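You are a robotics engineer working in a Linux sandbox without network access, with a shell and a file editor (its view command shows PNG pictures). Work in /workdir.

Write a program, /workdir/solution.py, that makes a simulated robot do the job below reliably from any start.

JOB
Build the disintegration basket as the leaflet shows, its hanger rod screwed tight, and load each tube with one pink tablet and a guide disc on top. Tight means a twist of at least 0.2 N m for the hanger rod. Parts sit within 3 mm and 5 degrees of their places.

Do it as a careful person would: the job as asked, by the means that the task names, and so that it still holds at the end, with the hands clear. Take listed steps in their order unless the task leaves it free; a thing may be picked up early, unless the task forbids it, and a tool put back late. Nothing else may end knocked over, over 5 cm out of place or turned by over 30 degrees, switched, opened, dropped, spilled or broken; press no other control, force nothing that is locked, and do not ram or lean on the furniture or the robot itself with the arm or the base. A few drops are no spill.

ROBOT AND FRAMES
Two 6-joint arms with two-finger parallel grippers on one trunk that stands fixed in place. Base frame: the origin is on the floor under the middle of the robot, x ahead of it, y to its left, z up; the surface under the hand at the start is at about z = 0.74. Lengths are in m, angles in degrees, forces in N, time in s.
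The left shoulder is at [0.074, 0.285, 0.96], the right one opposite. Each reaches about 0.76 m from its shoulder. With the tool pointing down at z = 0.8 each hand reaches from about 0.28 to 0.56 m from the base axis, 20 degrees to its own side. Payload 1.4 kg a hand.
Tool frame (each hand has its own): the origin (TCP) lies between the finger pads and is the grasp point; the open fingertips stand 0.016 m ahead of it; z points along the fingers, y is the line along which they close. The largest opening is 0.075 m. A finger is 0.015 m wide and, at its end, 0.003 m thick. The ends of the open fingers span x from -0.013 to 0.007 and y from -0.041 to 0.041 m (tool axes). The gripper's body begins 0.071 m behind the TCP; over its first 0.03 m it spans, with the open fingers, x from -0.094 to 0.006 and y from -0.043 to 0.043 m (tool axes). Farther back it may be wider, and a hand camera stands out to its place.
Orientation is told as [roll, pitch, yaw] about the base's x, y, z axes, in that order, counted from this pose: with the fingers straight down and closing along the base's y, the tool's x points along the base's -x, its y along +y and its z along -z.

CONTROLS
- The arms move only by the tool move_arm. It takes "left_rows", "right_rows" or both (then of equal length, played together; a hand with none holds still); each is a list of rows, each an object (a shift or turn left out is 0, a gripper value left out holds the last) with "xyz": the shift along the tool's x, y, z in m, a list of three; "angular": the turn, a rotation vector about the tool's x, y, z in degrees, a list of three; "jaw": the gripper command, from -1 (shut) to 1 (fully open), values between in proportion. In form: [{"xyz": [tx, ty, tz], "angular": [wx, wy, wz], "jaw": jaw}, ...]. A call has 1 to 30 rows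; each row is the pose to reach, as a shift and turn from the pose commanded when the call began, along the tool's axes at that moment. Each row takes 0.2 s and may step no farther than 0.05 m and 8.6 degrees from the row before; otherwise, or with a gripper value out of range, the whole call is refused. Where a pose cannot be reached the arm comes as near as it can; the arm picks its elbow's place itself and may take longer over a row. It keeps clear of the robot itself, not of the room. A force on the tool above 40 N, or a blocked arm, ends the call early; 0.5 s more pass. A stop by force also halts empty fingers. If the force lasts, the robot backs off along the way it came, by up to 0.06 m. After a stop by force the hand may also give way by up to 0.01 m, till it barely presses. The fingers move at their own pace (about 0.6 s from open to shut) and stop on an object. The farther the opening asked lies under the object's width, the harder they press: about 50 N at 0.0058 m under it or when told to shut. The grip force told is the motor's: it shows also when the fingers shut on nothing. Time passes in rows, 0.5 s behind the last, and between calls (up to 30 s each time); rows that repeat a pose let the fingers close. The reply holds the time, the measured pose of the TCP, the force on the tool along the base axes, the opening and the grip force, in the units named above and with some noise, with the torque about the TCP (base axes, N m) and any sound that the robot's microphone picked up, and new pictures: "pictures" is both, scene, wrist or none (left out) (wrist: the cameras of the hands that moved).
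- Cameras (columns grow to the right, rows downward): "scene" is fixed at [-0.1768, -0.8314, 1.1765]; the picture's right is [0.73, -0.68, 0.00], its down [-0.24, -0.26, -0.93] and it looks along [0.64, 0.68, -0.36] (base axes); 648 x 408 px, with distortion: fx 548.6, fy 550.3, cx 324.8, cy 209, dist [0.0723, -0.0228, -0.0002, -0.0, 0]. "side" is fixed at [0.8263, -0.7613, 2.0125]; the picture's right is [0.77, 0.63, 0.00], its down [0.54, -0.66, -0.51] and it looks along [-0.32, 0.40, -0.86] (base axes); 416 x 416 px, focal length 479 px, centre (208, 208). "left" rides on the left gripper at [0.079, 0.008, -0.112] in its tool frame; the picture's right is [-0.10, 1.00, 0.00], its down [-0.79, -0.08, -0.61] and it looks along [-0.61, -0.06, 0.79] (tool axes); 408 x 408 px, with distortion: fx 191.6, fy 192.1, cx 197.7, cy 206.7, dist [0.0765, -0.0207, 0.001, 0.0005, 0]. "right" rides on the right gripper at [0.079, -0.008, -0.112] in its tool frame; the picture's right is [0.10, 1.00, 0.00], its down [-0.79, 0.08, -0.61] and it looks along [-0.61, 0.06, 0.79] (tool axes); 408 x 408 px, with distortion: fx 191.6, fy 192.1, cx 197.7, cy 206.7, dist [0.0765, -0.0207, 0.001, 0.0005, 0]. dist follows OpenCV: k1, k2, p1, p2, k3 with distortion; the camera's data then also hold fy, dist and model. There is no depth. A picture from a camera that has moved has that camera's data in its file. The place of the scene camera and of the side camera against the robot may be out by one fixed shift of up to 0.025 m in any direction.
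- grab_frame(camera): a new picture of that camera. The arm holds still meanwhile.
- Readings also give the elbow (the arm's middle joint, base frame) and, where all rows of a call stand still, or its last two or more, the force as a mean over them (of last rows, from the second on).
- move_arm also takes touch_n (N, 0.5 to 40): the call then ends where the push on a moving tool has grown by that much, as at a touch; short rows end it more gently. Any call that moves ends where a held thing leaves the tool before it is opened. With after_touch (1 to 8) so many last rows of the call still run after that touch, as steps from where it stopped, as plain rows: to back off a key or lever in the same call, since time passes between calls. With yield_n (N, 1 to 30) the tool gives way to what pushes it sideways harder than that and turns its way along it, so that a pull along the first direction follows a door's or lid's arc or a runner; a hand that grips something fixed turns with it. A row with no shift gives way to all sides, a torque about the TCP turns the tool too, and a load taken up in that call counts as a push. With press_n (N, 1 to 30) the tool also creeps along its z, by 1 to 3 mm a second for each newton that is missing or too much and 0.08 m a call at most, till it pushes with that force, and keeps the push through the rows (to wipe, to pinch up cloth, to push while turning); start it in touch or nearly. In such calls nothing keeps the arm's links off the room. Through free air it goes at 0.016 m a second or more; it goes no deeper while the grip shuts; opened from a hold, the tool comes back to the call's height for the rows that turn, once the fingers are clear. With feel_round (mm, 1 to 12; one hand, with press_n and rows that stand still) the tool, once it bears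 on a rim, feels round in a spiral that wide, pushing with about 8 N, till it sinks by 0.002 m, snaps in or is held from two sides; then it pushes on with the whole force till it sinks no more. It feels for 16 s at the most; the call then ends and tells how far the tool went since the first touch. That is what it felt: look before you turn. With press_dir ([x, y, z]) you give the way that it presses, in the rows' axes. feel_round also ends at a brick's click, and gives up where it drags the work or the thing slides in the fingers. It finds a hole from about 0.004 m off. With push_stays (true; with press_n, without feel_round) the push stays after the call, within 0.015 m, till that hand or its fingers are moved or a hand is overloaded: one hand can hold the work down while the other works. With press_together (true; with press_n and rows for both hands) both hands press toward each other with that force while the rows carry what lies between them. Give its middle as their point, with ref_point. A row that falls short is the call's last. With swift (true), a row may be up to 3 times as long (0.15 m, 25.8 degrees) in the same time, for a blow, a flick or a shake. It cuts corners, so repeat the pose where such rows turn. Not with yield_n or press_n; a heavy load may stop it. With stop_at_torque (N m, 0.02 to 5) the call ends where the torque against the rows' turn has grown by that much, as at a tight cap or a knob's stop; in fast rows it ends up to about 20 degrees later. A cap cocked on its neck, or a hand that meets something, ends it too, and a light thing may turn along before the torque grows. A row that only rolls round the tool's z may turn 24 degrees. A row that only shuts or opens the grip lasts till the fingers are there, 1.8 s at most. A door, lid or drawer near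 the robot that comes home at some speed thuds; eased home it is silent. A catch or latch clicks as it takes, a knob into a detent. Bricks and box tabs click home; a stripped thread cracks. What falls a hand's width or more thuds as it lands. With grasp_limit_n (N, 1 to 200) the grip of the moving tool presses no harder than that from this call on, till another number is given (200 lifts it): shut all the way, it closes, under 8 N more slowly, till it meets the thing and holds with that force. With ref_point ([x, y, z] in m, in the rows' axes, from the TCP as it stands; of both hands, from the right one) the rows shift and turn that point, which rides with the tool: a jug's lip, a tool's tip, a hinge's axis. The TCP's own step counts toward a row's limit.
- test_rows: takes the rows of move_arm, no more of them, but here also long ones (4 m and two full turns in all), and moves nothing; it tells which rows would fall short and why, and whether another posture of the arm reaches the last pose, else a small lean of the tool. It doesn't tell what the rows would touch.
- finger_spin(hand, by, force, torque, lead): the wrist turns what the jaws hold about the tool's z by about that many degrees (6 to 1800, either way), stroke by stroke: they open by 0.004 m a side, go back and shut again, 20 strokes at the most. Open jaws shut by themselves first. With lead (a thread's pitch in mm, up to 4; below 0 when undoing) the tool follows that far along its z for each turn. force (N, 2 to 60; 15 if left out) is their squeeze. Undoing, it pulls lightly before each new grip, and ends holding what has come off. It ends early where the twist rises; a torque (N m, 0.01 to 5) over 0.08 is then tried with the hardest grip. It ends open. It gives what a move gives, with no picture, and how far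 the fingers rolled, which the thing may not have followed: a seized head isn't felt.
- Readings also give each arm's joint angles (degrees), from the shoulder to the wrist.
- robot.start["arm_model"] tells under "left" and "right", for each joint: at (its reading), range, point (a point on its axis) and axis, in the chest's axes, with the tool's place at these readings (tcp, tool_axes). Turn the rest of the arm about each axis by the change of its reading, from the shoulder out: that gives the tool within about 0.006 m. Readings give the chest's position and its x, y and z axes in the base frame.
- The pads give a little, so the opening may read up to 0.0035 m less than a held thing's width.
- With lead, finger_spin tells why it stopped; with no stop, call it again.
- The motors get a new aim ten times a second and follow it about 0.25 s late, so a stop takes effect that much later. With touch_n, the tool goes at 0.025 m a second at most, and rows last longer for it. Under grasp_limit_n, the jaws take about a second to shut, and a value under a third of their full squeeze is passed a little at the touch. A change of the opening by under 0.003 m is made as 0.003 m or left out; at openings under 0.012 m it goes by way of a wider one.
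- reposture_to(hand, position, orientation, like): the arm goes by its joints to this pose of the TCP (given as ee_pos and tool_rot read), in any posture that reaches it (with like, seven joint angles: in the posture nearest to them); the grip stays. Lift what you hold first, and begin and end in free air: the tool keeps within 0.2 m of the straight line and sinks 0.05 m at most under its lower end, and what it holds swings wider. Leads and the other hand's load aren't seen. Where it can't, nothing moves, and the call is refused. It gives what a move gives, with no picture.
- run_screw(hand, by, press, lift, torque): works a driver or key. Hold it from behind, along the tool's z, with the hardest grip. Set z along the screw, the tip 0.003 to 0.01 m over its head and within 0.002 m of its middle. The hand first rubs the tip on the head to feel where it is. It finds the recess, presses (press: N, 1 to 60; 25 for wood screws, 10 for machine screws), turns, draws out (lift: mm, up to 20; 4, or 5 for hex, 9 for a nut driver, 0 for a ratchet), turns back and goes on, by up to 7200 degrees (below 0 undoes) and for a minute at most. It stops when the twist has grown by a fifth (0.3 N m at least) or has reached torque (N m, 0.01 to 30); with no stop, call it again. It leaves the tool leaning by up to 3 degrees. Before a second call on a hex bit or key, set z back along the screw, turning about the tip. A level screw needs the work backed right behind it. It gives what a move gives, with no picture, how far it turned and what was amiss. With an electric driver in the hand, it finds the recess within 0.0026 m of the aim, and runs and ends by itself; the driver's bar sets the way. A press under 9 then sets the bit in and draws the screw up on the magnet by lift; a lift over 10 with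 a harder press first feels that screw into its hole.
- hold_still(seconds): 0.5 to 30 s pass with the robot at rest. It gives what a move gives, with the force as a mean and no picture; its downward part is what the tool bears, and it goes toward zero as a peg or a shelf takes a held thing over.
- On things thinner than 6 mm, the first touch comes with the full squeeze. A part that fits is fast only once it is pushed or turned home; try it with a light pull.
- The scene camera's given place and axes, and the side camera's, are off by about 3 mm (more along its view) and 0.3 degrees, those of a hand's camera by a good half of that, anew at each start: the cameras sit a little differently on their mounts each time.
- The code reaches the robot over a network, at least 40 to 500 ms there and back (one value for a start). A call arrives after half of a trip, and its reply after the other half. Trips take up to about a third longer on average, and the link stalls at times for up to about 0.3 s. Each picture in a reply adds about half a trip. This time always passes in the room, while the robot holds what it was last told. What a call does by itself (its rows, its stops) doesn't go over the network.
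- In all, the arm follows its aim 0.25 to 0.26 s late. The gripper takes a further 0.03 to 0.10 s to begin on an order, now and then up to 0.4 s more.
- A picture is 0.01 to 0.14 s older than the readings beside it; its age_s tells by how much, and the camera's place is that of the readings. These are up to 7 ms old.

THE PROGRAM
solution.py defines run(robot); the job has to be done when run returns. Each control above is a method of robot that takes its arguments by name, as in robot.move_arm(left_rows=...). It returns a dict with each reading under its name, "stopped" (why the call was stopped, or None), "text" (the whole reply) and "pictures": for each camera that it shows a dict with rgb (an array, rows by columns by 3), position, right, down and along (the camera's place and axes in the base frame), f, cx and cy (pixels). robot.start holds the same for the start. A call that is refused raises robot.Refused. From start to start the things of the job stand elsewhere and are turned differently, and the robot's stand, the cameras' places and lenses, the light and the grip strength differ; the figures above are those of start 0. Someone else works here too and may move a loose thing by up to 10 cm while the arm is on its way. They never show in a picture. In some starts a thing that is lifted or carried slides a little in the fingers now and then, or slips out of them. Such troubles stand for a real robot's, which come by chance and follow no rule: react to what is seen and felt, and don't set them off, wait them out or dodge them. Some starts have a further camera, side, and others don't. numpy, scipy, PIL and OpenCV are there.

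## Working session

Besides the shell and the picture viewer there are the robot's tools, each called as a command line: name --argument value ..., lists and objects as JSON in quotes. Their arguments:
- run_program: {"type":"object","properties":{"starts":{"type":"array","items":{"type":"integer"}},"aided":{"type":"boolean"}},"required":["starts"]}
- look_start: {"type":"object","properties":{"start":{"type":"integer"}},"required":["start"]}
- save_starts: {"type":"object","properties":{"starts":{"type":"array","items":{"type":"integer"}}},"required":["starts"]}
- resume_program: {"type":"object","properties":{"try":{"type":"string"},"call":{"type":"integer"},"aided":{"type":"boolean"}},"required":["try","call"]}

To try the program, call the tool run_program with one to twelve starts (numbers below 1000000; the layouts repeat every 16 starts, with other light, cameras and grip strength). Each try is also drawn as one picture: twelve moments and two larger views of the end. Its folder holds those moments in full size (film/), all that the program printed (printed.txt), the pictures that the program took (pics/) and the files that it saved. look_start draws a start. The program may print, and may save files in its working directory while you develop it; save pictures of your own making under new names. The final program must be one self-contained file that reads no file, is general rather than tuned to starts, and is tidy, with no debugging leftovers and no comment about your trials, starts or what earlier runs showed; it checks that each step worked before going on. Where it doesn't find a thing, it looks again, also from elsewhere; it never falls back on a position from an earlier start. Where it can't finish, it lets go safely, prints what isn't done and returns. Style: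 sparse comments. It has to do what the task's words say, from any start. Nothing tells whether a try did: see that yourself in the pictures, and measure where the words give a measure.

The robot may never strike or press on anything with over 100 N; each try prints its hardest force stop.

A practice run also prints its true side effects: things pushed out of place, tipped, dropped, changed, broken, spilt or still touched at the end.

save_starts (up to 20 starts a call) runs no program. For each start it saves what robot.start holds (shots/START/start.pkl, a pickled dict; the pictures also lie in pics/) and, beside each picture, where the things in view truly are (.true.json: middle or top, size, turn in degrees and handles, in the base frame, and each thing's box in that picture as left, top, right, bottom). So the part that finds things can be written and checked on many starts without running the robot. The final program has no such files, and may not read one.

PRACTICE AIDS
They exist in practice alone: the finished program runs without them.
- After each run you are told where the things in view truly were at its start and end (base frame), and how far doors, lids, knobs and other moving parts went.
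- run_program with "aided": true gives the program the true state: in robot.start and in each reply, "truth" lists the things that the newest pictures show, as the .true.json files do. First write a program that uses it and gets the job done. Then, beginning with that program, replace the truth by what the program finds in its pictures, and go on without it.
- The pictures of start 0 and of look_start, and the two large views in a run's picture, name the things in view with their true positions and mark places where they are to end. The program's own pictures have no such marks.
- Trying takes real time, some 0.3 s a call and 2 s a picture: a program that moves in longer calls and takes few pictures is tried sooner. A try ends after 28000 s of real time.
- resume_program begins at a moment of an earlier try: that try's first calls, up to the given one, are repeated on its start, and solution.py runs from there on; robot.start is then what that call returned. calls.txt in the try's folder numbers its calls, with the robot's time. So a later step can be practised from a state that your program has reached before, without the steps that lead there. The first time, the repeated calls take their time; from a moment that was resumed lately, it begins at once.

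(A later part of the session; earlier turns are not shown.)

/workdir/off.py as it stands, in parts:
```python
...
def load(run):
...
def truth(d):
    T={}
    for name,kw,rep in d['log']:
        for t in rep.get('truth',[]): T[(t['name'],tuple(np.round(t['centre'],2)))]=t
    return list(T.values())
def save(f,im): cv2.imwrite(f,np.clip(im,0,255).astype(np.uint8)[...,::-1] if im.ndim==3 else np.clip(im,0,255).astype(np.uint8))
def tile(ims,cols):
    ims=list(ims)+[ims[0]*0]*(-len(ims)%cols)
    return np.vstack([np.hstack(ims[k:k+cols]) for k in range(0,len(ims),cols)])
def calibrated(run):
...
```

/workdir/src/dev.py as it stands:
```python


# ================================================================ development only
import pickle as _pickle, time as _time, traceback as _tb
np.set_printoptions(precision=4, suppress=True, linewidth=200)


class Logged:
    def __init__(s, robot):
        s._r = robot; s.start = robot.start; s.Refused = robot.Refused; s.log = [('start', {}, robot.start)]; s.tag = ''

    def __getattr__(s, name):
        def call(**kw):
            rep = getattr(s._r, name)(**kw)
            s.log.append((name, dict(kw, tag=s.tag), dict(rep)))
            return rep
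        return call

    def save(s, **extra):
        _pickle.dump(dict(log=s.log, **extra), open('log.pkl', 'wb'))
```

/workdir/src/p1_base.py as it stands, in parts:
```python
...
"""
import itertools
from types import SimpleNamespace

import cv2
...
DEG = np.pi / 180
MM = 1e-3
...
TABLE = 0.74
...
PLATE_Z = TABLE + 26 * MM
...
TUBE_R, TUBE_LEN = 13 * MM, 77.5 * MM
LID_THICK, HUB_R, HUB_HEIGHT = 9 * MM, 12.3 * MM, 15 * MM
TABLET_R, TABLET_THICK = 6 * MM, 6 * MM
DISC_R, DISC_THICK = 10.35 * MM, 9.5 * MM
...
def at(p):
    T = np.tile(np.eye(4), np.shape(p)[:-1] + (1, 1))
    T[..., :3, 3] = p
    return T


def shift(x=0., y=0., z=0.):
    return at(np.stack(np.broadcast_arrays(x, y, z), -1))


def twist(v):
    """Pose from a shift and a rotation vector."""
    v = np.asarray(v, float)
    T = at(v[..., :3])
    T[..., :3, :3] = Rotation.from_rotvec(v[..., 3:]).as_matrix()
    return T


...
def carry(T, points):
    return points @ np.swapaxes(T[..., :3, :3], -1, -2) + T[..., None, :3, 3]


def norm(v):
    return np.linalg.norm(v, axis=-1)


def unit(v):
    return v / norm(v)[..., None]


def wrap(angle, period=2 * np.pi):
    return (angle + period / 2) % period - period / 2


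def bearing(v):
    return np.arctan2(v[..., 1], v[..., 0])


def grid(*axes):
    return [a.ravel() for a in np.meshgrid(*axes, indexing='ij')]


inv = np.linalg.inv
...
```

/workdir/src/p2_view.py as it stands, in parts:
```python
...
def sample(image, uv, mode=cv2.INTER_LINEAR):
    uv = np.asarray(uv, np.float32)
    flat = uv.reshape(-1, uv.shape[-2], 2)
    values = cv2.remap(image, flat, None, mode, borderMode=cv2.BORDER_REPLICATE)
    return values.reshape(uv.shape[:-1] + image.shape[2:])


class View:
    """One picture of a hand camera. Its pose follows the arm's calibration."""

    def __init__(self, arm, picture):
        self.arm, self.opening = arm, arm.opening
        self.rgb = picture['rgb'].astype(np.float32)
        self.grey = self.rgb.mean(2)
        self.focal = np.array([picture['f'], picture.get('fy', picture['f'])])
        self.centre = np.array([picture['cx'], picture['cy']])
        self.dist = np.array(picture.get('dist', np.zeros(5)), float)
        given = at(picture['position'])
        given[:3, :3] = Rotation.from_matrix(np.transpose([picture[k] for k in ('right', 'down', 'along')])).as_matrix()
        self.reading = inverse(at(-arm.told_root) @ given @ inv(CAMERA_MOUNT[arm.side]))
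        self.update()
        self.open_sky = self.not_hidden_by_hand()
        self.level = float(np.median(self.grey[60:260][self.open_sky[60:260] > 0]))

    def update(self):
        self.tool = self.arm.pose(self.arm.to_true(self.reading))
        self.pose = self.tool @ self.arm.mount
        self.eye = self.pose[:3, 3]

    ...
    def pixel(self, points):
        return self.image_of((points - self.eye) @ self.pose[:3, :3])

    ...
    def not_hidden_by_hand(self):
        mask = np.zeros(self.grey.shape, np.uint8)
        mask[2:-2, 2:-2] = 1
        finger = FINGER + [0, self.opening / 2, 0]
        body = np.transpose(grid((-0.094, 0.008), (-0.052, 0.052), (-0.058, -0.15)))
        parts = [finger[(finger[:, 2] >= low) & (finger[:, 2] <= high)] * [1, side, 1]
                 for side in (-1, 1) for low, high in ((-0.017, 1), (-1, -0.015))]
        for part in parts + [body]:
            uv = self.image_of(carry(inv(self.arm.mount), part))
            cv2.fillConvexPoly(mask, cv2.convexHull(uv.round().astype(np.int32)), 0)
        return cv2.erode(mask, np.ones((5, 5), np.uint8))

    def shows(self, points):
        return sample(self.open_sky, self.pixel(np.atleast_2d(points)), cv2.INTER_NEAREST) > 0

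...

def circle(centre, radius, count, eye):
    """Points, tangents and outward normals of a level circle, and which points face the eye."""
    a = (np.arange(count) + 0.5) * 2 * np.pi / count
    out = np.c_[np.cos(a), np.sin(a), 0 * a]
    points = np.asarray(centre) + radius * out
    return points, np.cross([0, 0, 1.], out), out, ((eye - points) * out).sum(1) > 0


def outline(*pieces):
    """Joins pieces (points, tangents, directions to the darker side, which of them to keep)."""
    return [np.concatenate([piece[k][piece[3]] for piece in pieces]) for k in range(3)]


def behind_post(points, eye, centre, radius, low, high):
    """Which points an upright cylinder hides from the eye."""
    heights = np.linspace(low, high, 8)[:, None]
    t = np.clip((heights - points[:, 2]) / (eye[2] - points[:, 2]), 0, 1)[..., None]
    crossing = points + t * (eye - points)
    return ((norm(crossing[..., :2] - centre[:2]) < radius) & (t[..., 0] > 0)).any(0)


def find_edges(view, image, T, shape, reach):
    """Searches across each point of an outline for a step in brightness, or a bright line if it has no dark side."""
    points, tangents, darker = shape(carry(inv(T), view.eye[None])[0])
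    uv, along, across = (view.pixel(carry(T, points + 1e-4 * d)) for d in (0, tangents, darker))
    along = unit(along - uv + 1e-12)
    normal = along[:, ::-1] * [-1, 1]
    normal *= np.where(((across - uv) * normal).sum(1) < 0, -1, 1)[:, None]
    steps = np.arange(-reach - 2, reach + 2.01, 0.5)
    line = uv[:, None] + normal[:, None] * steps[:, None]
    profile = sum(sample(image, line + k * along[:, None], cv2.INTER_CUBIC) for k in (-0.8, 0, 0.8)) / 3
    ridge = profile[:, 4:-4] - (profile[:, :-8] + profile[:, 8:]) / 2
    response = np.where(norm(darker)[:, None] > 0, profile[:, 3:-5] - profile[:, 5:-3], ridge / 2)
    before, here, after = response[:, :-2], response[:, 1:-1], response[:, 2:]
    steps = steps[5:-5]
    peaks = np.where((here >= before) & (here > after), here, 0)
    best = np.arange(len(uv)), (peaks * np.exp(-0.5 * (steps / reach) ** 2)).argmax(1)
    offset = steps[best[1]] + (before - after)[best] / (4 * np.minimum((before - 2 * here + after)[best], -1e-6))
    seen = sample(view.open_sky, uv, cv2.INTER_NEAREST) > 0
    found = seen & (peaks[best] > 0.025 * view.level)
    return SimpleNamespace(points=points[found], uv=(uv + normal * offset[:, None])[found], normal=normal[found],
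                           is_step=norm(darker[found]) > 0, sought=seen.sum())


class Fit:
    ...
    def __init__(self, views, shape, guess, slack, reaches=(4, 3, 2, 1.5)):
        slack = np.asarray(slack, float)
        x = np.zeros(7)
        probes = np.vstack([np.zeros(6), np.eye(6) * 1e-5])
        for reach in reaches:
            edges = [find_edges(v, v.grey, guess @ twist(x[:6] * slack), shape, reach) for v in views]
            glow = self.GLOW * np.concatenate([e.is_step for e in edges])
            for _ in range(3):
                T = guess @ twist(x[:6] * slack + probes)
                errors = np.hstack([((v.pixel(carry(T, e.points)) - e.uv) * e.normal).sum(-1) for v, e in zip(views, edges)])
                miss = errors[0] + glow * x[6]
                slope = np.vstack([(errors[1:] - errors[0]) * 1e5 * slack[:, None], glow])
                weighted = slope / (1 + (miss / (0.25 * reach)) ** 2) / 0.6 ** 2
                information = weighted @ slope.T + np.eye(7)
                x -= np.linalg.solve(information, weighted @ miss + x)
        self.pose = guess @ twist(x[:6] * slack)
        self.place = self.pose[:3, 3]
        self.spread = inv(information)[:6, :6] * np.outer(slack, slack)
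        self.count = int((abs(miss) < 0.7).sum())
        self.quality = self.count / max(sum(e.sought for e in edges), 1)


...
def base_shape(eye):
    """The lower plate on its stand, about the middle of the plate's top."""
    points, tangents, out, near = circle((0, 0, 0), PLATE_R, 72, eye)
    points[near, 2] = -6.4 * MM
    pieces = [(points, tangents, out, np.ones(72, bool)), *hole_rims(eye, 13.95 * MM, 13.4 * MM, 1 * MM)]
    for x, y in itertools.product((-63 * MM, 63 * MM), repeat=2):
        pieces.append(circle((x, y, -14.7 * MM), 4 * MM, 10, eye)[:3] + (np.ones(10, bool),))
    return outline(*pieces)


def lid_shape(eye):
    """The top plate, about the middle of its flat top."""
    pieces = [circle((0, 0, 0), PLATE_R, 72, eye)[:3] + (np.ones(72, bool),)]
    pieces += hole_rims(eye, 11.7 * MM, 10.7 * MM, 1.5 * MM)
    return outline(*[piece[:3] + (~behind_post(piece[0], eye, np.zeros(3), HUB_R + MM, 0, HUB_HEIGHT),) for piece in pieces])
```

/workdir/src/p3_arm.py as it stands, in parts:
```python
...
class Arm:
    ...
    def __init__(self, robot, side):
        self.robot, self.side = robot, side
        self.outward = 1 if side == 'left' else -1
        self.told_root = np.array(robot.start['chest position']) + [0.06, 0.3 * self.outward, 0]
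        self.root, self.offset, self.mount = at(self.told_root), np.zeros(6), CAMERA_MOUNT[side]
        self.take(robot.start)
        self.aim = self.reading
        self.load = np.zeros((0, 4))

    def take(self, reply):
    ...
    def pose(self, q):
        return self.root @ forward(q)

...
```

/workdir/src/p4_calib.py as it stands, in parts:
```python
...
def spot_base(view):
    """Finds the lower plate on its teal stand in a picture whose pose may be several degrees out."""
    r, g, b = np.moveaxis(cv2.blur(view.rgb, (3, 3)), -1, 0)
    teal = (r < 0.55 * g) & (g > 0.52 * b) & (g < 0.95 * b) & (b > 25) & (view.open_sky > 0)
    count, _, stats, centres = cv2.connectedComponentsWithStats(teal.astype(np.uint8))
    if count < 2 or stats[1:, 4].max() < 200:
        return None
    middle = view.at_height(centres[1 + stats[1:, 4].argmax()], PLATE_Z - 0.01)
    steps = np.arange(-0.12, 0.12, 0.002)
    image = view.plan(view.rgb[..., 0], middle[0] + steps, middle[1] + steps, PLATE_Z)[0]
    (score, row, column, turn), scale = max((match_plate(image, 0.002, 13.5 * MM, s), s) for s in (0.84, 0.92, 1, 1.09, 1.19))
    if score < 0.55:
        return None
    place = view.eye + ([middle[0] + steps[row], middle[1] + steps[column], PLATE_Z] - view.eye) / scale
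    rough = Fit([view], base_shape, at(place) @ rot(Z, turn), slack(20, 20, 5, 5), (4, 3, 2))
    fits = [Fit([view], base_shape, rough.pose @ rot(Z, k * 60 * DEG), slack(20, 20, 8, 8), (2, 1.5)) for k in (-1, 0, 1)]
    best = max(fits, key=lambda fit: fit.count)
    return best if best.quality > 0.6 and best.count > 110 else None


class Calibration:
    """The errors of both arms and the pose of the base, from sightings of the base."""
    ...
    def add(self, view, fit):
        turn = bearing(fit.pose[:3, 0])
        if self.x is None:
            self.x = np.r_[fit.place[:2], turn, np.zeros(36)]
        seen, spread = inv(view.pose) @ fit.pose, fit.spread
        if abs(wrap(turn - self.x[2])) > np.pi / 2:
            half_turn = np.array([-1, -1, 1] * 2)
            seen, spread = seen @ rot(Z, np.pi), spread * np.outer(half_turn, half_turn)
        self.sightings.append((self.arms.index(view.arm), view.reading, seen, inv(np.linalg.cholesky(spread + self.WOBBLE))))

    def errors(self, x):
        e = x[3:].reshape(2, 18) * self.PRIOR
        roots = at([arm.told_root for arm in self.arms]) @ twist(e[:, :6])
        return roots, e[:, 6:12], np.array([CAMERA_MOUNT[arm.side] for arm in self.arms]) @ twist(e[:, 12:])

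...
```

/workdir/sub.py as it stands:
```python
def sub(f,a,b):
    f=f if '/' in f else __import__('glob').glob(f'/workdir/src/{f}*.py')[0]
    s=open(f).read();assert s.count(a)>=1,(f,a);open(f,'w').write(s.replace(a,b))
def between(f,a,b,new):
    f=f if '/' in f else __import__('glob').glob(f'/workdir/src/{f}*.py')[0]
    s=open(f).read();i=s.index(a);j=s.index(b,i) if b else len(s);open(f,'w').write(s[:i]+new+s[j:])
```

```bash
cd /workdir && cat t11.py t6.py mont.py up.py && ls runs | head -40 && ls start0/pics
```

```text
exec(open('off.py').read())
import warnings;warnings.simplefilter('ignore')
G=_pickle.load(open('v/gauge.pkl','rb'))
def slab(V,T,us,vs,maxd=.33,f=np.nanmedian):
    P=carry(T,np.stack(np.broadcast_arrays(us[None,:],vs[:,None],0),-1));A=[]
    for v in V:
        uv=v.pixel(P);m=(sample(v.open_sky,uv,cv2.INTER_NEAREST)>0)&(norm(P-v.eye)<maxd)
        A.append(np.where(m[...,None],sample(v.rgb,uv,cv2.INTER_CUBIC)/v.level*110,np.nan))
    return np.nan_to_num(f(A,0)).astype(np.float32)
def ticks(im,us,vs):
    for k,u in enumerate(us):
        if abs(wrap(u,.01))<abs(us[1]-us[0])/2: im[:6 if abs(u)>1e-4 else 14,k]=im[-6:,k]=(255,255,0)
    for k,u in enumerate(vs):
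        if abs(wrap(u,.01))<abs(vs[1]-vs[0])/2: im[k,:6 if abs(u)>1e-4 else 14]=im[k,-6:]=(255,255,0)
    return im
if __name__=='__main__':
  run='008_start26';arms,V,d,C=calibrated(run);g=inv(G[run])
  D=carry(g,np.array(sorted([t['centre'] for t in truth(d) if 'disc' in t['name']],key=lambda c:-c[1])))
  a=bearing(D[0]-D[4]);ims=[]
  us=np.arange(-.1,.04,.0004);vs=np.arange(.04,-.11,-.0004)
  for z in(.746,.754): ims.append(ticks(slab(V,shift(D[0,0],D[0,1],z)@rot(Z,a+np.pi)@rot(X,0)@np.diag([-1,1,1,1.]),us,vs)*1.6,us,vs))
  for z in(.7515,.759):ims.append(ticks(slab(V,C.base@shift(z=z-PLATE_Z),us+.12,vs+.05)*1.3,us+.12,vs+.05))
  ims2=[]
  for z in(.74,.775,.78,.785): ims2.append(ticks(slab(V,g@shift(.535,-.125,z),us+.03,vs+.035)*1.6,us+.03,vs+.035))
  save('v/a.png',tile(ims+ims2,4))
exec(open('off.py').read())
ims=[]
for s in range(16,32):
    arms,V,d,C=calibrated(f'00[67]_start{s}')
    xs=np.arange(.92,.16,-.002);ys=np.arange(.66,-.62,-.002);A=[]
    for v in V:
        im,m=v.plan(v.rgb,xs,ys,.745);dist=np.hypot(xs[:,None]-v.eye[0],ys[None]-v.eye[1])
        A.append(np.where((m&(dist<.55))[...,None],im,np.nan))
    im=np.nan_to_num(np.nanmedian(A,0)).astype(np.float32)
    for t in truth(d): cv2.circle(im,(int((.66-t['centre'][1])/.002),int((.92-t['centre'][0])/.002)),1,(255,255,0),-1)
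    cv2.putText(im,str(s-16),(5,20),0,.7,(255,255,0),2);ims.append(im)
save('v/a.png',tile(ims[:8],3));save('v/b.png',tile(ims[8:],3))
import sys
from PIL import Image, ImageDraw
# mont.py dst scale cols crop(l,t,r,b|-) files...
dst,s,cols,crop=sys.argv[1],float(sys.argv[2]),int(sys.argv[3]),sys.argv[4]
ims=[]
for f in sys.argv[5:]:
    im=Image.open(f).convert('RGB')
    if crop!='-': im=im.crop(tuple(map(int,crop.split(','))))
    im=im.resize((int(im.width*s),int(im.height*s)),Image.BICUBIC)
    ImageDraw.Draw(im).text((3,3),f.split('/')[-1],fill=(255,255,0))
    ims.append(im)
w=max(i.width for i in ims);h=max(i.height for i in ims)
W=Image.new('RGB',(w*cols,h*((len(ims)+cols-1)//cols)))
for k,im in enumerate(ims): W.paste(im,((k%cols)*w,(k//cols)*h))
W.save(dst)
import sys
from PIL import Image
# up.py src dst scale [l t r b]
src,dst,s=sys.argv[1],sys.argv[2],float(sys.argv[3])
im=Image.open(src).convert('RGB')
if len(sys.argv)>4: im=im.crop(tuple(int(a) for a in sys.argv[4:8]))
im.resize((int(im.width*s),int(im.height*s)),Image.BICUBIC).save(dst)
002_start0
003_start0
004_start0
005_start0
006_start16
006_start17
006_start18
006_start19
007_start20
007_start21
007_start22
007_start23
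007_start24
007_start25
007_start26
007_start27
007_start28
007_start29
007_start30
007_start31
008_start17
008_start22
008_start26
000_left.json
000_left.png
000_right.json
000_right.png
000_scene.json
000_scene.png
000_side.json
000_side.png
```

View /workdir/start0/pics/000_scene.png

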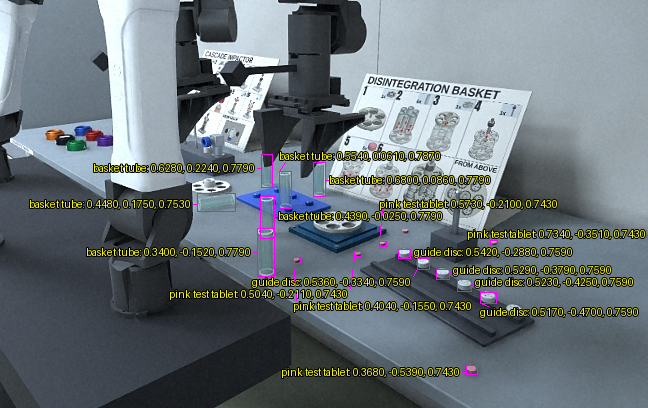

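View /workdir/start0/pics/000_side.png

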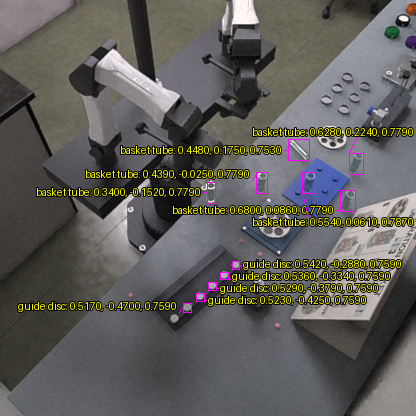

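```bash
cd /workdir && time python t6.py
```

```text
/workdir/t6.py:9: RuntimeWarning: All-NaN slice encountered
  im=np.nan_to_num(np.nanmedian(A,0)).astype(np.float32)

real	0m25.307s
user	0m23.727s
sys	0m2.047s
```

View /workdir/v/a.png

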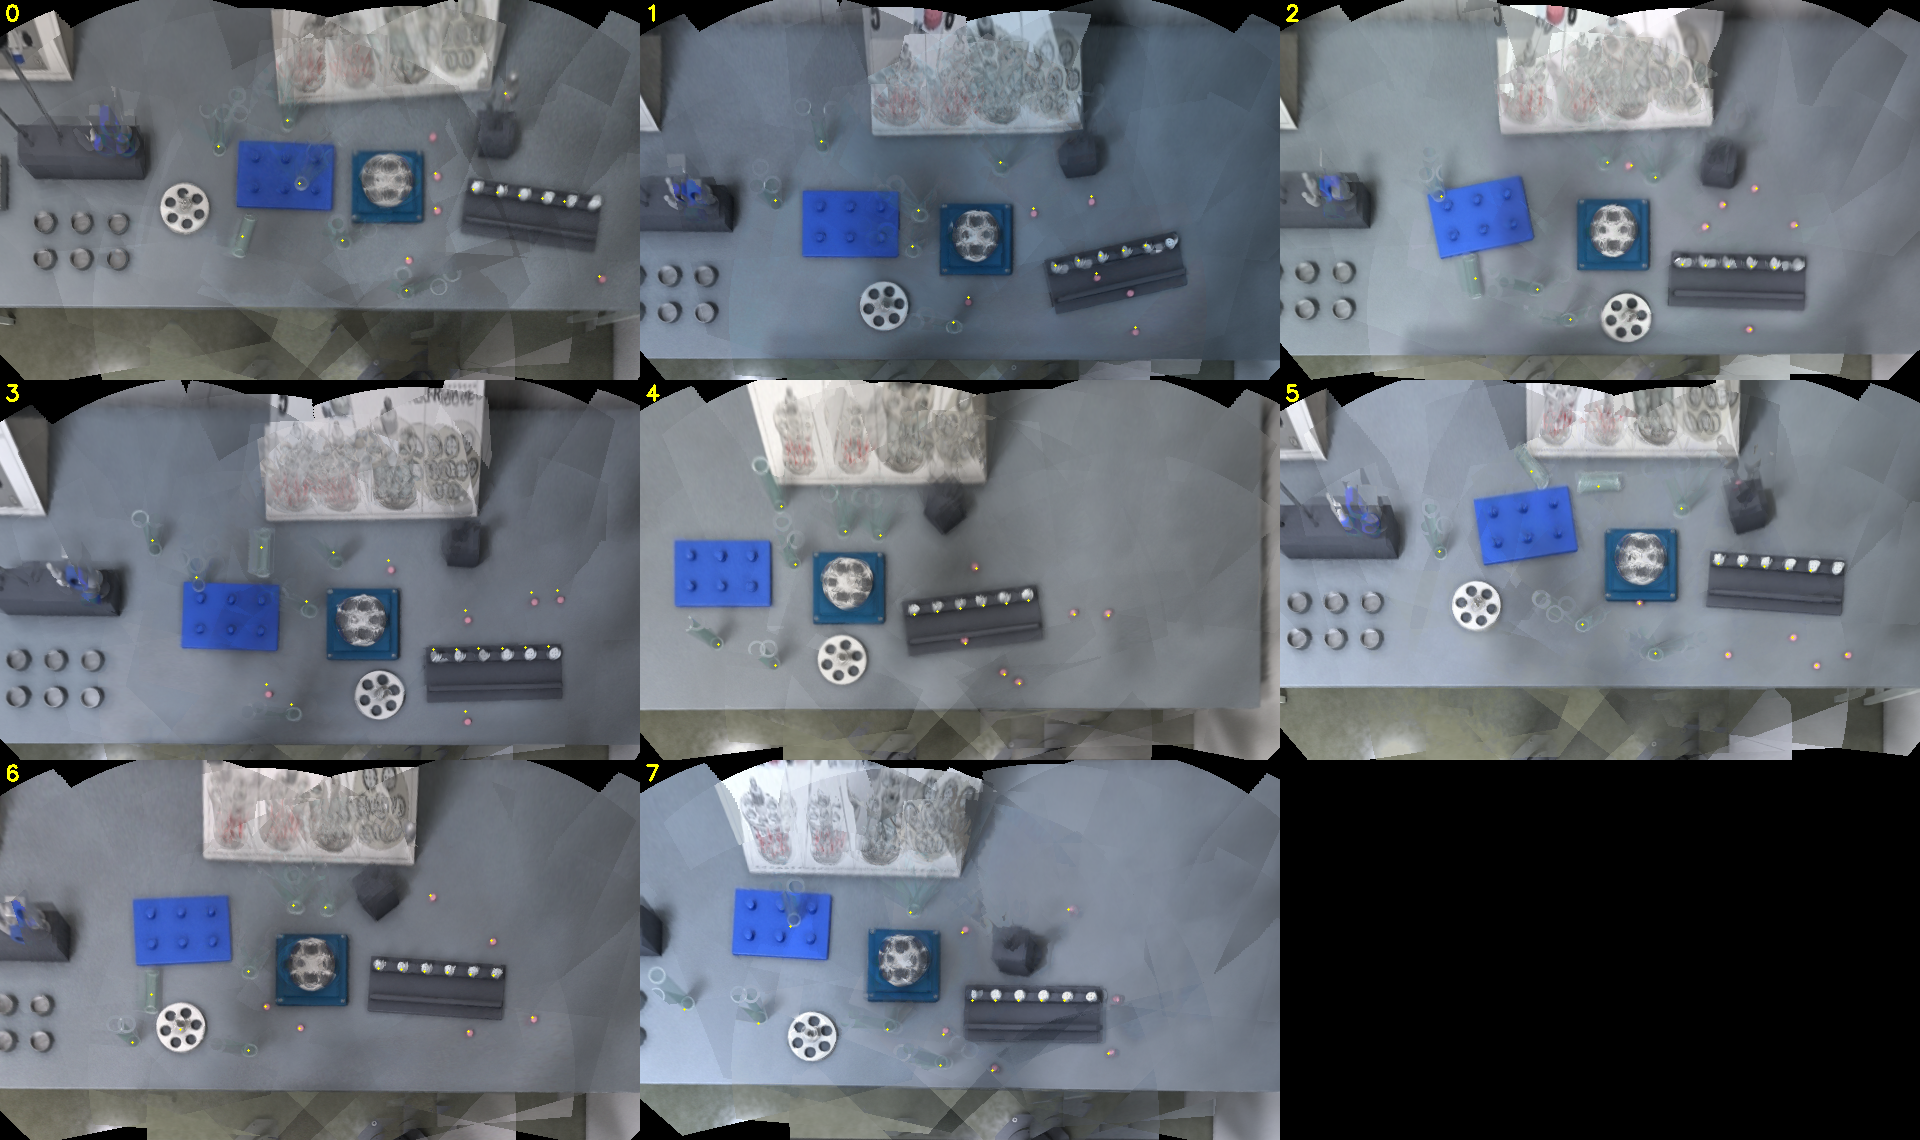

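View /workdir/v/b.png

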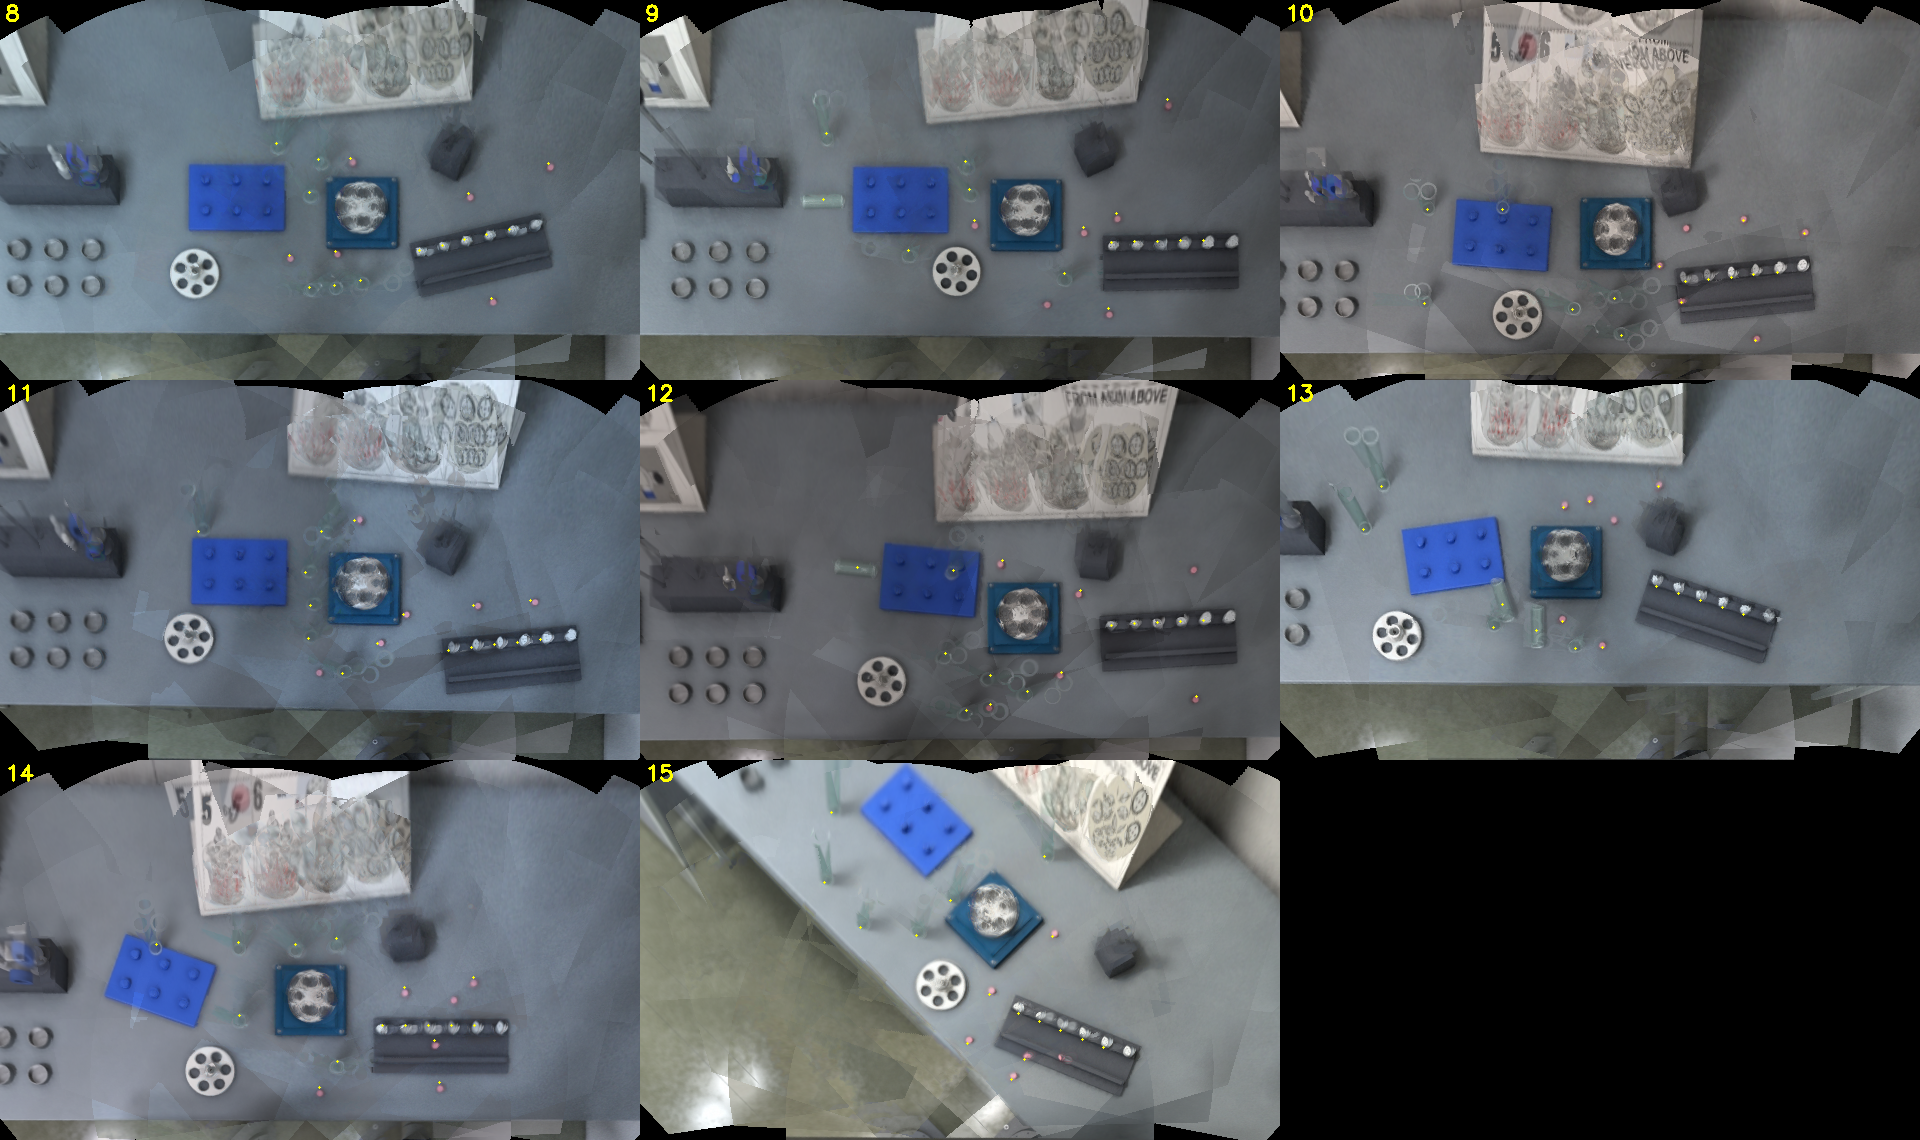

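```bash
cd /workdir && cat > cache.py <<'E'
exec(open('off.py').read())
out={}
for s in range(16,32):
    run=f'00[67]_start{s}'
    arms,V,d,C=calibrated(run)
    out[s-16]=dict(x=C.x,truth=truth(d))
_pickle.dump(out,open('v/cal16.pkl','wb'))
print(list(_pickle.load(open('v/gauge.pkl','rb'))))
print(out[0]['truth'][0],out[0]['truth'][-1])
E
python cache.py
cat >> off.py <<'E'
def lay(k):
    """calibrated survey of layout k; truth in my frame"""
    run=f'00[67]_start{k+16}';arms,V,d=load(run);c=_pickle.load(open('/workdir/v/cal16.pkl','rb'))[k];C=Calibration(arms);C.x=c['x']
    for arm,*e in zip(arms,*C.errors(C.x)): arm.root,arm.offset,arm.mount=e
    for v in V:v.update()
    g=inv(_pickle.load(open('/workdir/v/gauge.pkl','rb'))[run])
    T=[dict(t,p=carry(g,np.array([t['centre']]))[0]) for t in c['truth']]
    return arms,V,C,T
E
cat > t12.py <<'E'
exec(open('off.py').read())
ims=[]
for k,idx in((15,(4,5)),(5,(4,5)),(7,(5,6))):
  arms,V,C,T=lay(k)
  for i in idx:
    v=V[i];m=v.open_sky[60:260]>0
    tab=np.median(v.rgb[60:260][m],0);n=v.rgb/tab
    g=n[...,1]-(n[...,0]+n[...,2])/2
    g=cv2.GaussianBlur(g,(0,0),1)
    ims+= [v.rgb[:260]*130/v.level,np.dstack([128+g[:260]*900]*3)]
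save('v/a.png',tile(ims,4))
E
python t12.py
```

```text
['00[67]_start16', '00[67]_start17', '00[67]_start18', '00[67]_start19', '00[67]_start20', '00[67]_start21', '00[67]_start22', '00[67]_start23', '00[67]_start24', '00[67]_start25', '00[67]_start26', '00[67]_start27', '00[67]_start28', '00[67]_start29', '00[67]_start30', '00[67]_start31', '008_start17', '008_start26', '008_start22']
{'name': 'basket tube', 'centre': [0.68, 0.086, 0.779], 'size': [0.026, 0.026, 0.078], 'yaw': 146.0, 'tilt': 0, 'foot_top_z': [0.74, 0.817]} {'name': 'basket tube', 'centre': [0.554, 0.061, 0.787], 'size': [0.026, 0.026, 0.078], 'yaw': 120.0, 'tilt': 0, 'foot_top_z': [0.748, 0.825]}
```

View /workdir/v/a.png

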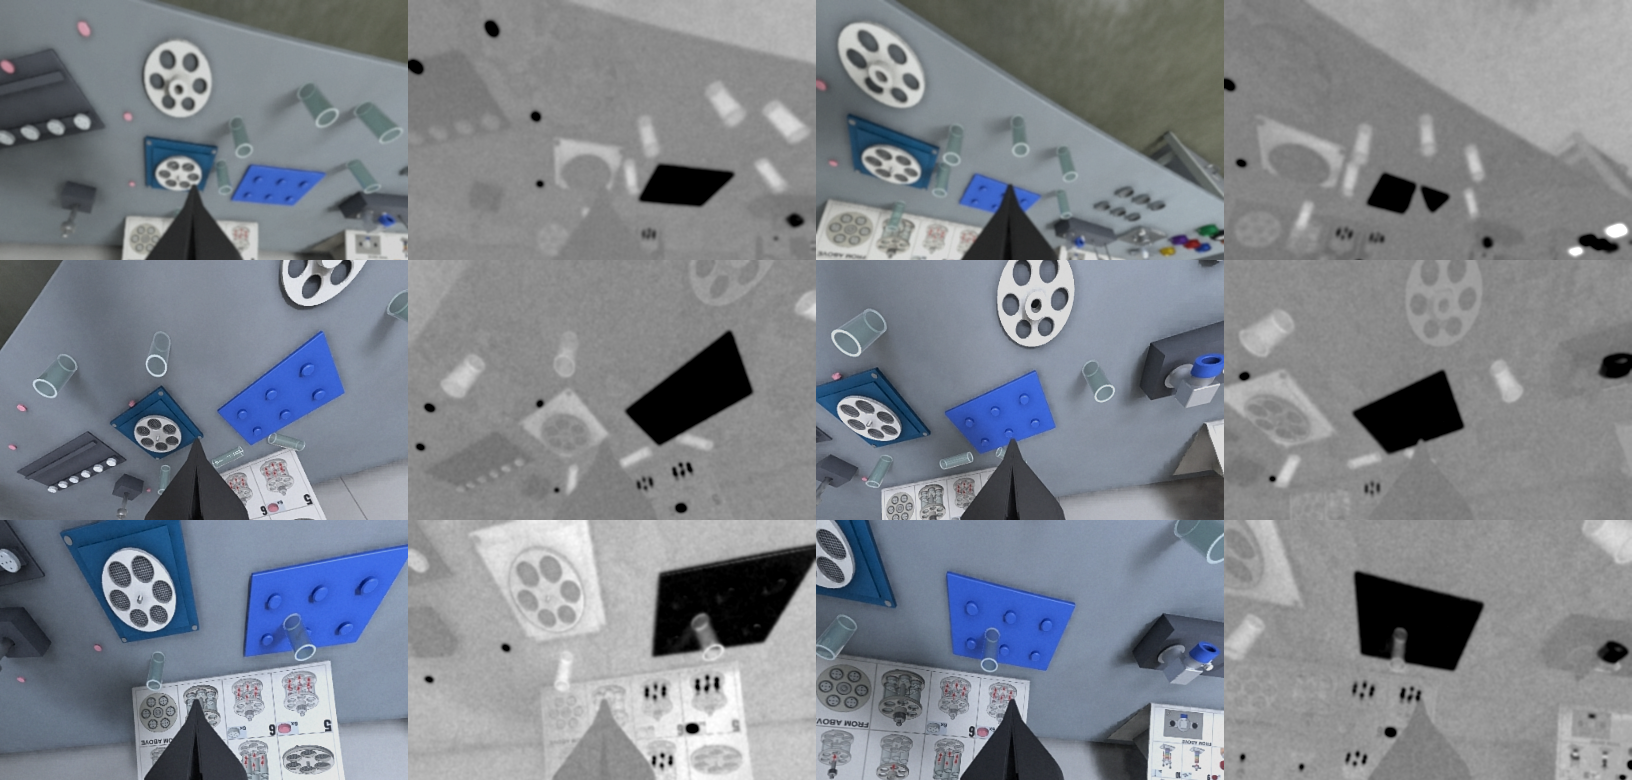

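```bash
cd /workdir && cat > e.py <<'E'
from sub import *
sub('p1','import itertools\n','import itertools\nfrom functools import cached_property\n')
sub('p2','''        self.grey = self.rgb.mean(2)
''','')
sub('p2','''        self.level = float(np.median(self.grey[60:260][self.open_sky[60:260] > 0]))
''','''        self.usual = np.median(self.rgb[40:260][self.open_sky[40:260] > 0], 0)

    @cached_property
    def colour(self):
        """The picture with the bench top as (1, 1, 1)."""
        return self.rgb / (self.usual if self.arm.bench_colour is None else self.arm.bench_colour)

    @cached_property
    def grey(self):
        return self.colour.mean(2)

    @cached_property
    def green(self):
        """The tint of the glass; the blue rack has none of it."""
        return cv2.GaussianBlur(self.colour @ np.float32([-0.8, 1, -0.2]), (0, 0), 0.8)

    @cached_property
    def pink(self):
        return self.colour @ np.float32([1, -1, 0])
''')
sub('p2','mask = np.zeros(self.grey.shape, np.uint8)','mask = np.zeros(self.rgb.shape[:2], np.uint8)')
sub('p2','''def find_edges(view, image, T, shape, reach):
    """Searches across each point of an outline for a step in brightness, or a bright line if it has no dark side."""
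    points, tangents, darker = shape(carry(inv(T), view.eye[None])[0])
''','''def find_edges(view, channel, T, points, tangents, darker, reach):
    """Searches across each point of an outline for a step in a channel, or a bright line if it has no dark side."""
    image = getattr(view, channel)
''')
sub('p2','peaks[best] > 0.025 * view.level','peaks[best] > FAINTEST[channel]')
sub('p2','''SimpleNamespace(points=points[found],''','''SimpleNamespace(view=view, points=points[found],''')
sub('p2','''            edges = [find_edges(v, v.grey, guess @ twist(x[:6] * slack), shape, reach) for v in views]
''','''            T = guess @ twist(x[:6] * slack)
            edges = [find_edges(view, channel, T, *lines, reach) for view in views
                     for channel, lines in shape(carry(inv(T), view.eye[None])[0]).items()]
''')
sub('p2','((v.pixel(carry(T, e.points)) - e.uv) * e.normal).sum(-1) for v, e in zip(views, edges)])','((e.view.pixel(carry(T, e.points)) - e.uv) * e.normal).sum(-1) for e in edges])')
sub('p2','''def circle(centre''','''FAINTEST = {'grey': 0.025, 'green': 0.012, 'pink': 0.05}


def circle(centre''')
sub('p2','    return outline(*pieces)\n',"    return {'grey': outline(*pieces)}\n")
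between('p2','    return outline(*[piece[:3]',None,'''    seen = [~behind_post(piece[0], eye, np.zeros(3), HUB_R + MM, 0, HUB_HEIGHT) for piece in pieces]
    return {'grey': outline(*[piece[:3] + (keep,) for piece, keep in zip(pieces, seen)])}


def cylinder_pieces(eye, radius, low, high, count):
    """The silhouette of a cylinder along z."""
    for z, end_in_view in ((low, eye[2] < low), (high, eye[2] > high)):
        points, tangents, out, near = circle((0, 0, z), radius, count, eye)
        yield points, tangents, unit(out + [0, 0, 1 if z == high else -1]), near != end_in_view
    zs = np.linspace(low, high, int(count * (high - low) / (2 * np.pi * radius)) + 3)[1:-1]
    for side in (-1, 1):
        angle = bearing(eye) + side * np.arccos(min(radius / norm(eye[:2]), 1))
        out = np.tile([np.cos(angle), np.sin(angle), 0], (len(zs), 1))
        yield radius * out + np.outer(zs, [0, 0, 1]), 0 * out + [0, 0, 1], out, np.full(len(zs), norm(eye[:2]) > 1.3 * radius)


def tube_shape(eye):
    rings = [circle((0, 0, z), 12 * MM, 24, eye) for z in (-TUBE_LEN / 2, TUBE_LEN / 2)]
    return {'green': outline(*cylinder_pieces(eye, TUBE_R, -TUBE_LEN / 2, TUBE_LEN / 2, 16)),
            'grey': outline(*[(points, tangents, 0 * out, np.ones(24, bool)) for points, tangents, out, _ in rings])}


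def tablet_shape(eye):
    return {'pink': outline(*cylinder_pieces(eye, TABLET_R, -TABLET_THICK / 2, TABLET_THICK / 2, 20))}


def disc_shape(eye):
    return {'grey': outline(circle((0, 0, DISC_THICK / 2), DISC_R, 28, eye)[:3] + (np.ones(28, bool),))}
''')
sub('p3','''        self.load = np.zeros((0, 4))''','''        self.load = np.zeros((0, 4))
        self.bench_colour = None''')
E
python e.py
cat >> off.py <<'E'
_lay=lay
def lay(k):
    arms,V,C,T=_lay(k)
    for a in arms: a.bench_colour=np.median([v.usual for v in V if v.arm is a],0)
    return arms,V,C,T
E
cat > t12.py <<'E'
exec(open('off.py').read())
for k in range(16):
  arms,V,C,T=lay(k)
  print(k,[ (a.bench_colour.round(),np.round([v.usual.mean()/a.bench_colour.mean() for v in V if v.arm is a],2)) for a in arms], round(C.x[2]/DEG))
E
python t12.py | sed 's/array//g;s/, dtype=float32//g;s/ //g'
```

```text
0[(([94.,98.,105.]),([1.03,1.04,0.8,0.94,0.96,1.02,1.09])),(([106.,111.,111.]),([0.92,1.,0.91,1.07,1.12,1.08,0.93]))]0
1[(([86.,95.,110.]),([1.21,0.98,0.93,1.,0.98,1.16,1.12])),(([82.,98.,115.]),([0.86,0.97,0.93,1.1,1.07,1.1,1.]))]0
2[(([125.,137.,148.]),([0.97,1.02,0.87,1.02,1.,1.07,0.98])),(([123.,129.,139.]),([0.94,0.94,0.87,1.13,1.1,1.,1.08]))]0
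3[(([106.,114.,131.]),([1.07,1.13,0.89,0.99,0.9,0.96,1.06])),(([103.,108.,119.]),([0.87,0.89,0.92,1.03,1.01,1.,1.04]))]0
4[(([118.,124.,131.]),([1.,1.01,0.79,0.86,0.92,1.09,1.07])),(([121.,126.,130.]),([1.03,1.,0.97,1.1,1.06,1.,0.99]))]0
5[(([130.,137.,156.]),([0.98,0.96,0.79,1.07,1.02,1.1,1.])),(([121.,127.,133.]),([0.99,0.99,1.03,1.07,0.97,1.12,0.97]))]0
6[(([113.,115.,127.]),([0.99,0.98,0.94,1.03,0.99,1.05,1.17])),(([105.,109.,117.]),([1.06,0.93,0.98,1.11,1.01,1.,1.]))]0
7[(([116.,129.,152.]),([1.17,1.,0.75,0.96,0.81,1.06,1.13])),(([124.,132.,144.]),([0.98,0.94,0.97,1.04,1.13,1.02,1.]))]-1
8[(([93.,108.,131.]),([1.08,1.,0.85,0.96,1.,0.99,1.06])),(([95.,106.,115.]),([0.92,0.93,0.89,1.15,1.,1.,1.]))]0
9[(([99.,108.,120.]),([1.06,0.98,0.86,0.89,1.06,0.98,1.15])),(([86.,89.,94.]),([0.94,0.99,0.9,1.14,1.23,1.06,1.]))]0
10[(([98.,98.,103.]),([1.12,0.94,0.81,0.94,1.,1.04,1.08])),(([106.,107.,111.]),([0.9,0.99,0.96,1.21,0.98,1.21,1.06]))]0
11[(([89.,98.,113.]),([1.03,0.99,0.83,0.91,0.98,1.03,1.02])),(([99.,113.,129.]),([0.9,0.93,0.87,1.,1.05,1.09,1.04]))]-1
12[(([80.,80.,88.]),([1.12,1.,0.95,0.88,0.99,1.,1.08])),(([92.,95.,100.]),([0.96,1.,0.93,1.04,1.09,1.08,0.98]))]0
13[(([114.,122.,128.]),([1.02,0.95,0.75,1.,0.97,1.03,1.12])),(([111.,121.,124.]),([0.95,0.87,0.83,1.01,1.04,1.05,1.01]))]0
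14[(([108.,112.,127.]),([1.06,1.01,0.83,0.95,0.99,1.1,1.])),(([112.,122.,136.]),([0.86,0.99,0.9,1.13,1.11,1.14,1.]))]0
15[(([132.,137.,124.]),([0.99,0.9,0.77,1.03,1.21,1.13,1.])),(([139.,143.,143.]),([1.,0.99,0.93,1.,1.14,1.08,1.08]))]-45
```

```bash
cd /workdir && cat > e.py <<'E'
from sub import *
between('p2','        self.usual =','    @cached_property\n    def grey','''
    @cached_property
    def colour(self):
        """The picture with the bench top as (1, 1, 1)."""
        colour = self.rgb / self.arm.bench_colour
        some = colour[20:260:3, ::3][self.open_sky[20:260:3, ::3] > 0]
        level = some.mean(1)
        neutral = np.ptp(some, axis=1) / (level + 0.01) <= max(0.12, np.quantile(np.ptp(some, axis=1) / (level + 0.01), 0.2))
        return colour / np.median(level[neutral])

''')
sub('p2','''        neutral = np.ptp(some, axis=1) / (level + 0.01) <= max(0.12, np.quantile(np.ptp(some, axis=1) / (level + 0.01), 0.2))
        return colour / np.median(level[neutral])''','''        hue = np.ptp(some, axis=1) / (level + 0.01)
        return colour / np.median(level[hue <= max(0.12, np.quantile(hue, 0.2))])''')
sub('p2','''    @cached_property
    def pink''','''    @cached_property
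    def glass(self):
        """How much greener than its surroundings each place is; NaN on the teal stand."""
        usual = cv2.medianBlur(np.clip(128 + 400 * self.green, 0, 255).astype(np.uint8), 91)
        teal = cv2.dilate(is_teal(self.rgb).astype(np.uint8), np.ones((5, 5), np.uint8))
        return np.where(teal, np.nan, self.green - (usual.astype(np.float32) - 127.5) / 400)

    @cached_property
    def pink''')
sub('p2','class View:','''def is_teal(rgb):
    r, g, b = np.moveaxis(cv2.blur(rgb, (3, 3)), -1, 0)
    return (r < 0.55 * g) & (g > 0.52 * b) & (g < 0.95 * b) & (b > 25)


class View:''')
between('p4','    r, g, b = np.moveaxis','    count, _, stats','    teal = is_teal(view.rgb) & (view.open_sky > 0)\n')
sub('p3','self.bench_colour = None','self.bench_colour = np.ones(3, np.float32)')
sub('p4','''        turn = bearing(fit.pose[:3, 0])
        if self.x is None:
            self.x = np.r_[fit.place[:2], turn, np.zeros(36)]
''','''        turn = bearing(fit.pose[:3, 0])
        if self.x is None:
            self.x = np.r_[fit.place[:2], wrap(turn, np.pi), np.zeros(36)]
''')
E
python e.py
cat > src/p5_find.py <<'E'


# ---------------------------------------------------------------- finding things

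def balance_colours(views, base):
    """Takes the colour of the bench round the stand as each camera's grey."""
    around = at(np.c_[(*grid(np.arange(-0.1, 0.12, 0.01), np.arange(-0.4, 0.4, 0.01)),)] @ np.eye(2, 3))[:, :3, 3]
    points = carry(base @ shift(z=TABLE - PLATE_Z), around)
    for arm in {view.arm for view in views}:
        own = [view for view in views if view.arm is arm]
        colours = np.vstack([sample(view.rgb, view.pixel(points))[view.shows(points)] for view in own])
        arm.bench_colour = np.median(colours, 0)
    for view in views:
        for channel in ('colour', 'grey', 'green', 'glass', 'pink'):
            vars(view).pop(channel, None)


class Plan:
    """Plan views of a part of the bench, fused from several pictures."""

    CELL = 2 * MM

    def __init__(self, views, frame, near, far, half_width):
        self.views, self.frame = views, frame @ shift(near, -half_width, -frame[2, 3])
        self.shape = int((far - near) / self.CELL), int(2 * half_width / self.CELL)
        self.pixels = {}

    def point(self, row, column, z):
        return (self.frame @ shift(row * self.CELL, column * self.CELL, z))[..., :3, 3]

    def cell(self, points):
        return carry(inv(self.frame), np.atleast_2d(points))[..., :2] / self.CELL

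    def fuse(self, channel, z, images=None):
        """The median of the pictures at a height; NaN where none shows it."""
        if z not in self.pixels:
            cells = np.dstack([*np.indices(self.shape) * self.CELL, np.full(self.shape, z)])
            points = carry(self.frame, cells).astype(np.float32)
            self.pixels[z] = []
            for view in self.views:
                uv = view.pixel(points).astype(np.float32)
                shown = (sample(view.open_sky, uv, cv2.INTER_NEAREST) > 0) & (norm(points - view.eye) < 0.66)
                self.pixels[z].append((uv, shown))
        images = images or [getattr(view, channel) for view in self.views]
        stack = np.array([np.where(shown.T, sample(image, uv).T, np.nan).T for image, (uv, shown) in zip(images, self.pixels[z])])
        stack.sort(0)
        count = (~np.isnan(stack)).sum(0, keepdims=True)
        return sum(np.take_along_axis(stack, k, 0)[0] for k in (np.maximum(count - 1, 0) // 2, count // 2)) / 2

    def peaks(self, score, least, apart):
        score = np.nan_to_num(score, nan=-9)
        rows, columns = np.nonzero((score == ndimage.maximum_filter(score, int(2 * apart / self.CELL) + 1)) & (score > least))
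        return sorted(zip(score[rows, columns], rows, columns), reverse=True)

    def mean_over(self, image, inner, outer):
        """The mean over a ring round each cell."""
        half = int(outer / self.CELL)
        radius = np.hypot(*np.mgrid[-half:half + 1, -half:half + 1]) * self.CELL
        ring = ((radius >= inner) & (radius <= outer)).astype(np.float32)
        return cv2.filter2D(image, -1, ring / ring.sum())
E
sed -i '/^_lay=lay/,$d' off.py
cat >> off.py <<'E'
_lay=lay
def lay(k):
    arms,V,C,T=_lay(k)
    balance_colours(V,C.base)
    return arms,V,C,T
E
cat > t12.py <<'E'
exec(open('off.py').read())
ims=[]
for k in (0,5,12,15):
  arms,V,C,T=lay(k)
  t0=_time.time()
  P=Plan(V,C.base,-.36,.32,.62)
  a=[np.nan_to_num(P.fuse('glass',z)) for z in (.753,.78,.806)]
  s=np.minimum.reduce([P.mean_over(x,0,.009) for x in a])
  g=np.nan_to_num(P.fuse('grey',.745))
  print(_time.time()-t0,[round(float(ndimage.maximum_filter(s,9)[tuple(P.cell(t['p'])[0].astype(int))]),3) for t in T if 'tube' in t['name']])
  ims+=[x[::-1,::-1] for x in (a[0]*1500,s*1500,g*128)]
save('v/a.png',tile(ims,3))
E
python t12.py
```

```text
1.4712607860565186 [0.081, 0.056, 0.065, 0.08, 0.01, 0.037]
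1.335036039352417 [0.052, -0.016, 0.091, -0.019, 0.065, 0.062]
1.3220341205596924 [0.001, 0.065, 0.056, 0.053, 0.036, 0.051]
1.3702688217163086 [0.075, 0.089, 0.105, 0.086, 0.078, 0.079]
```

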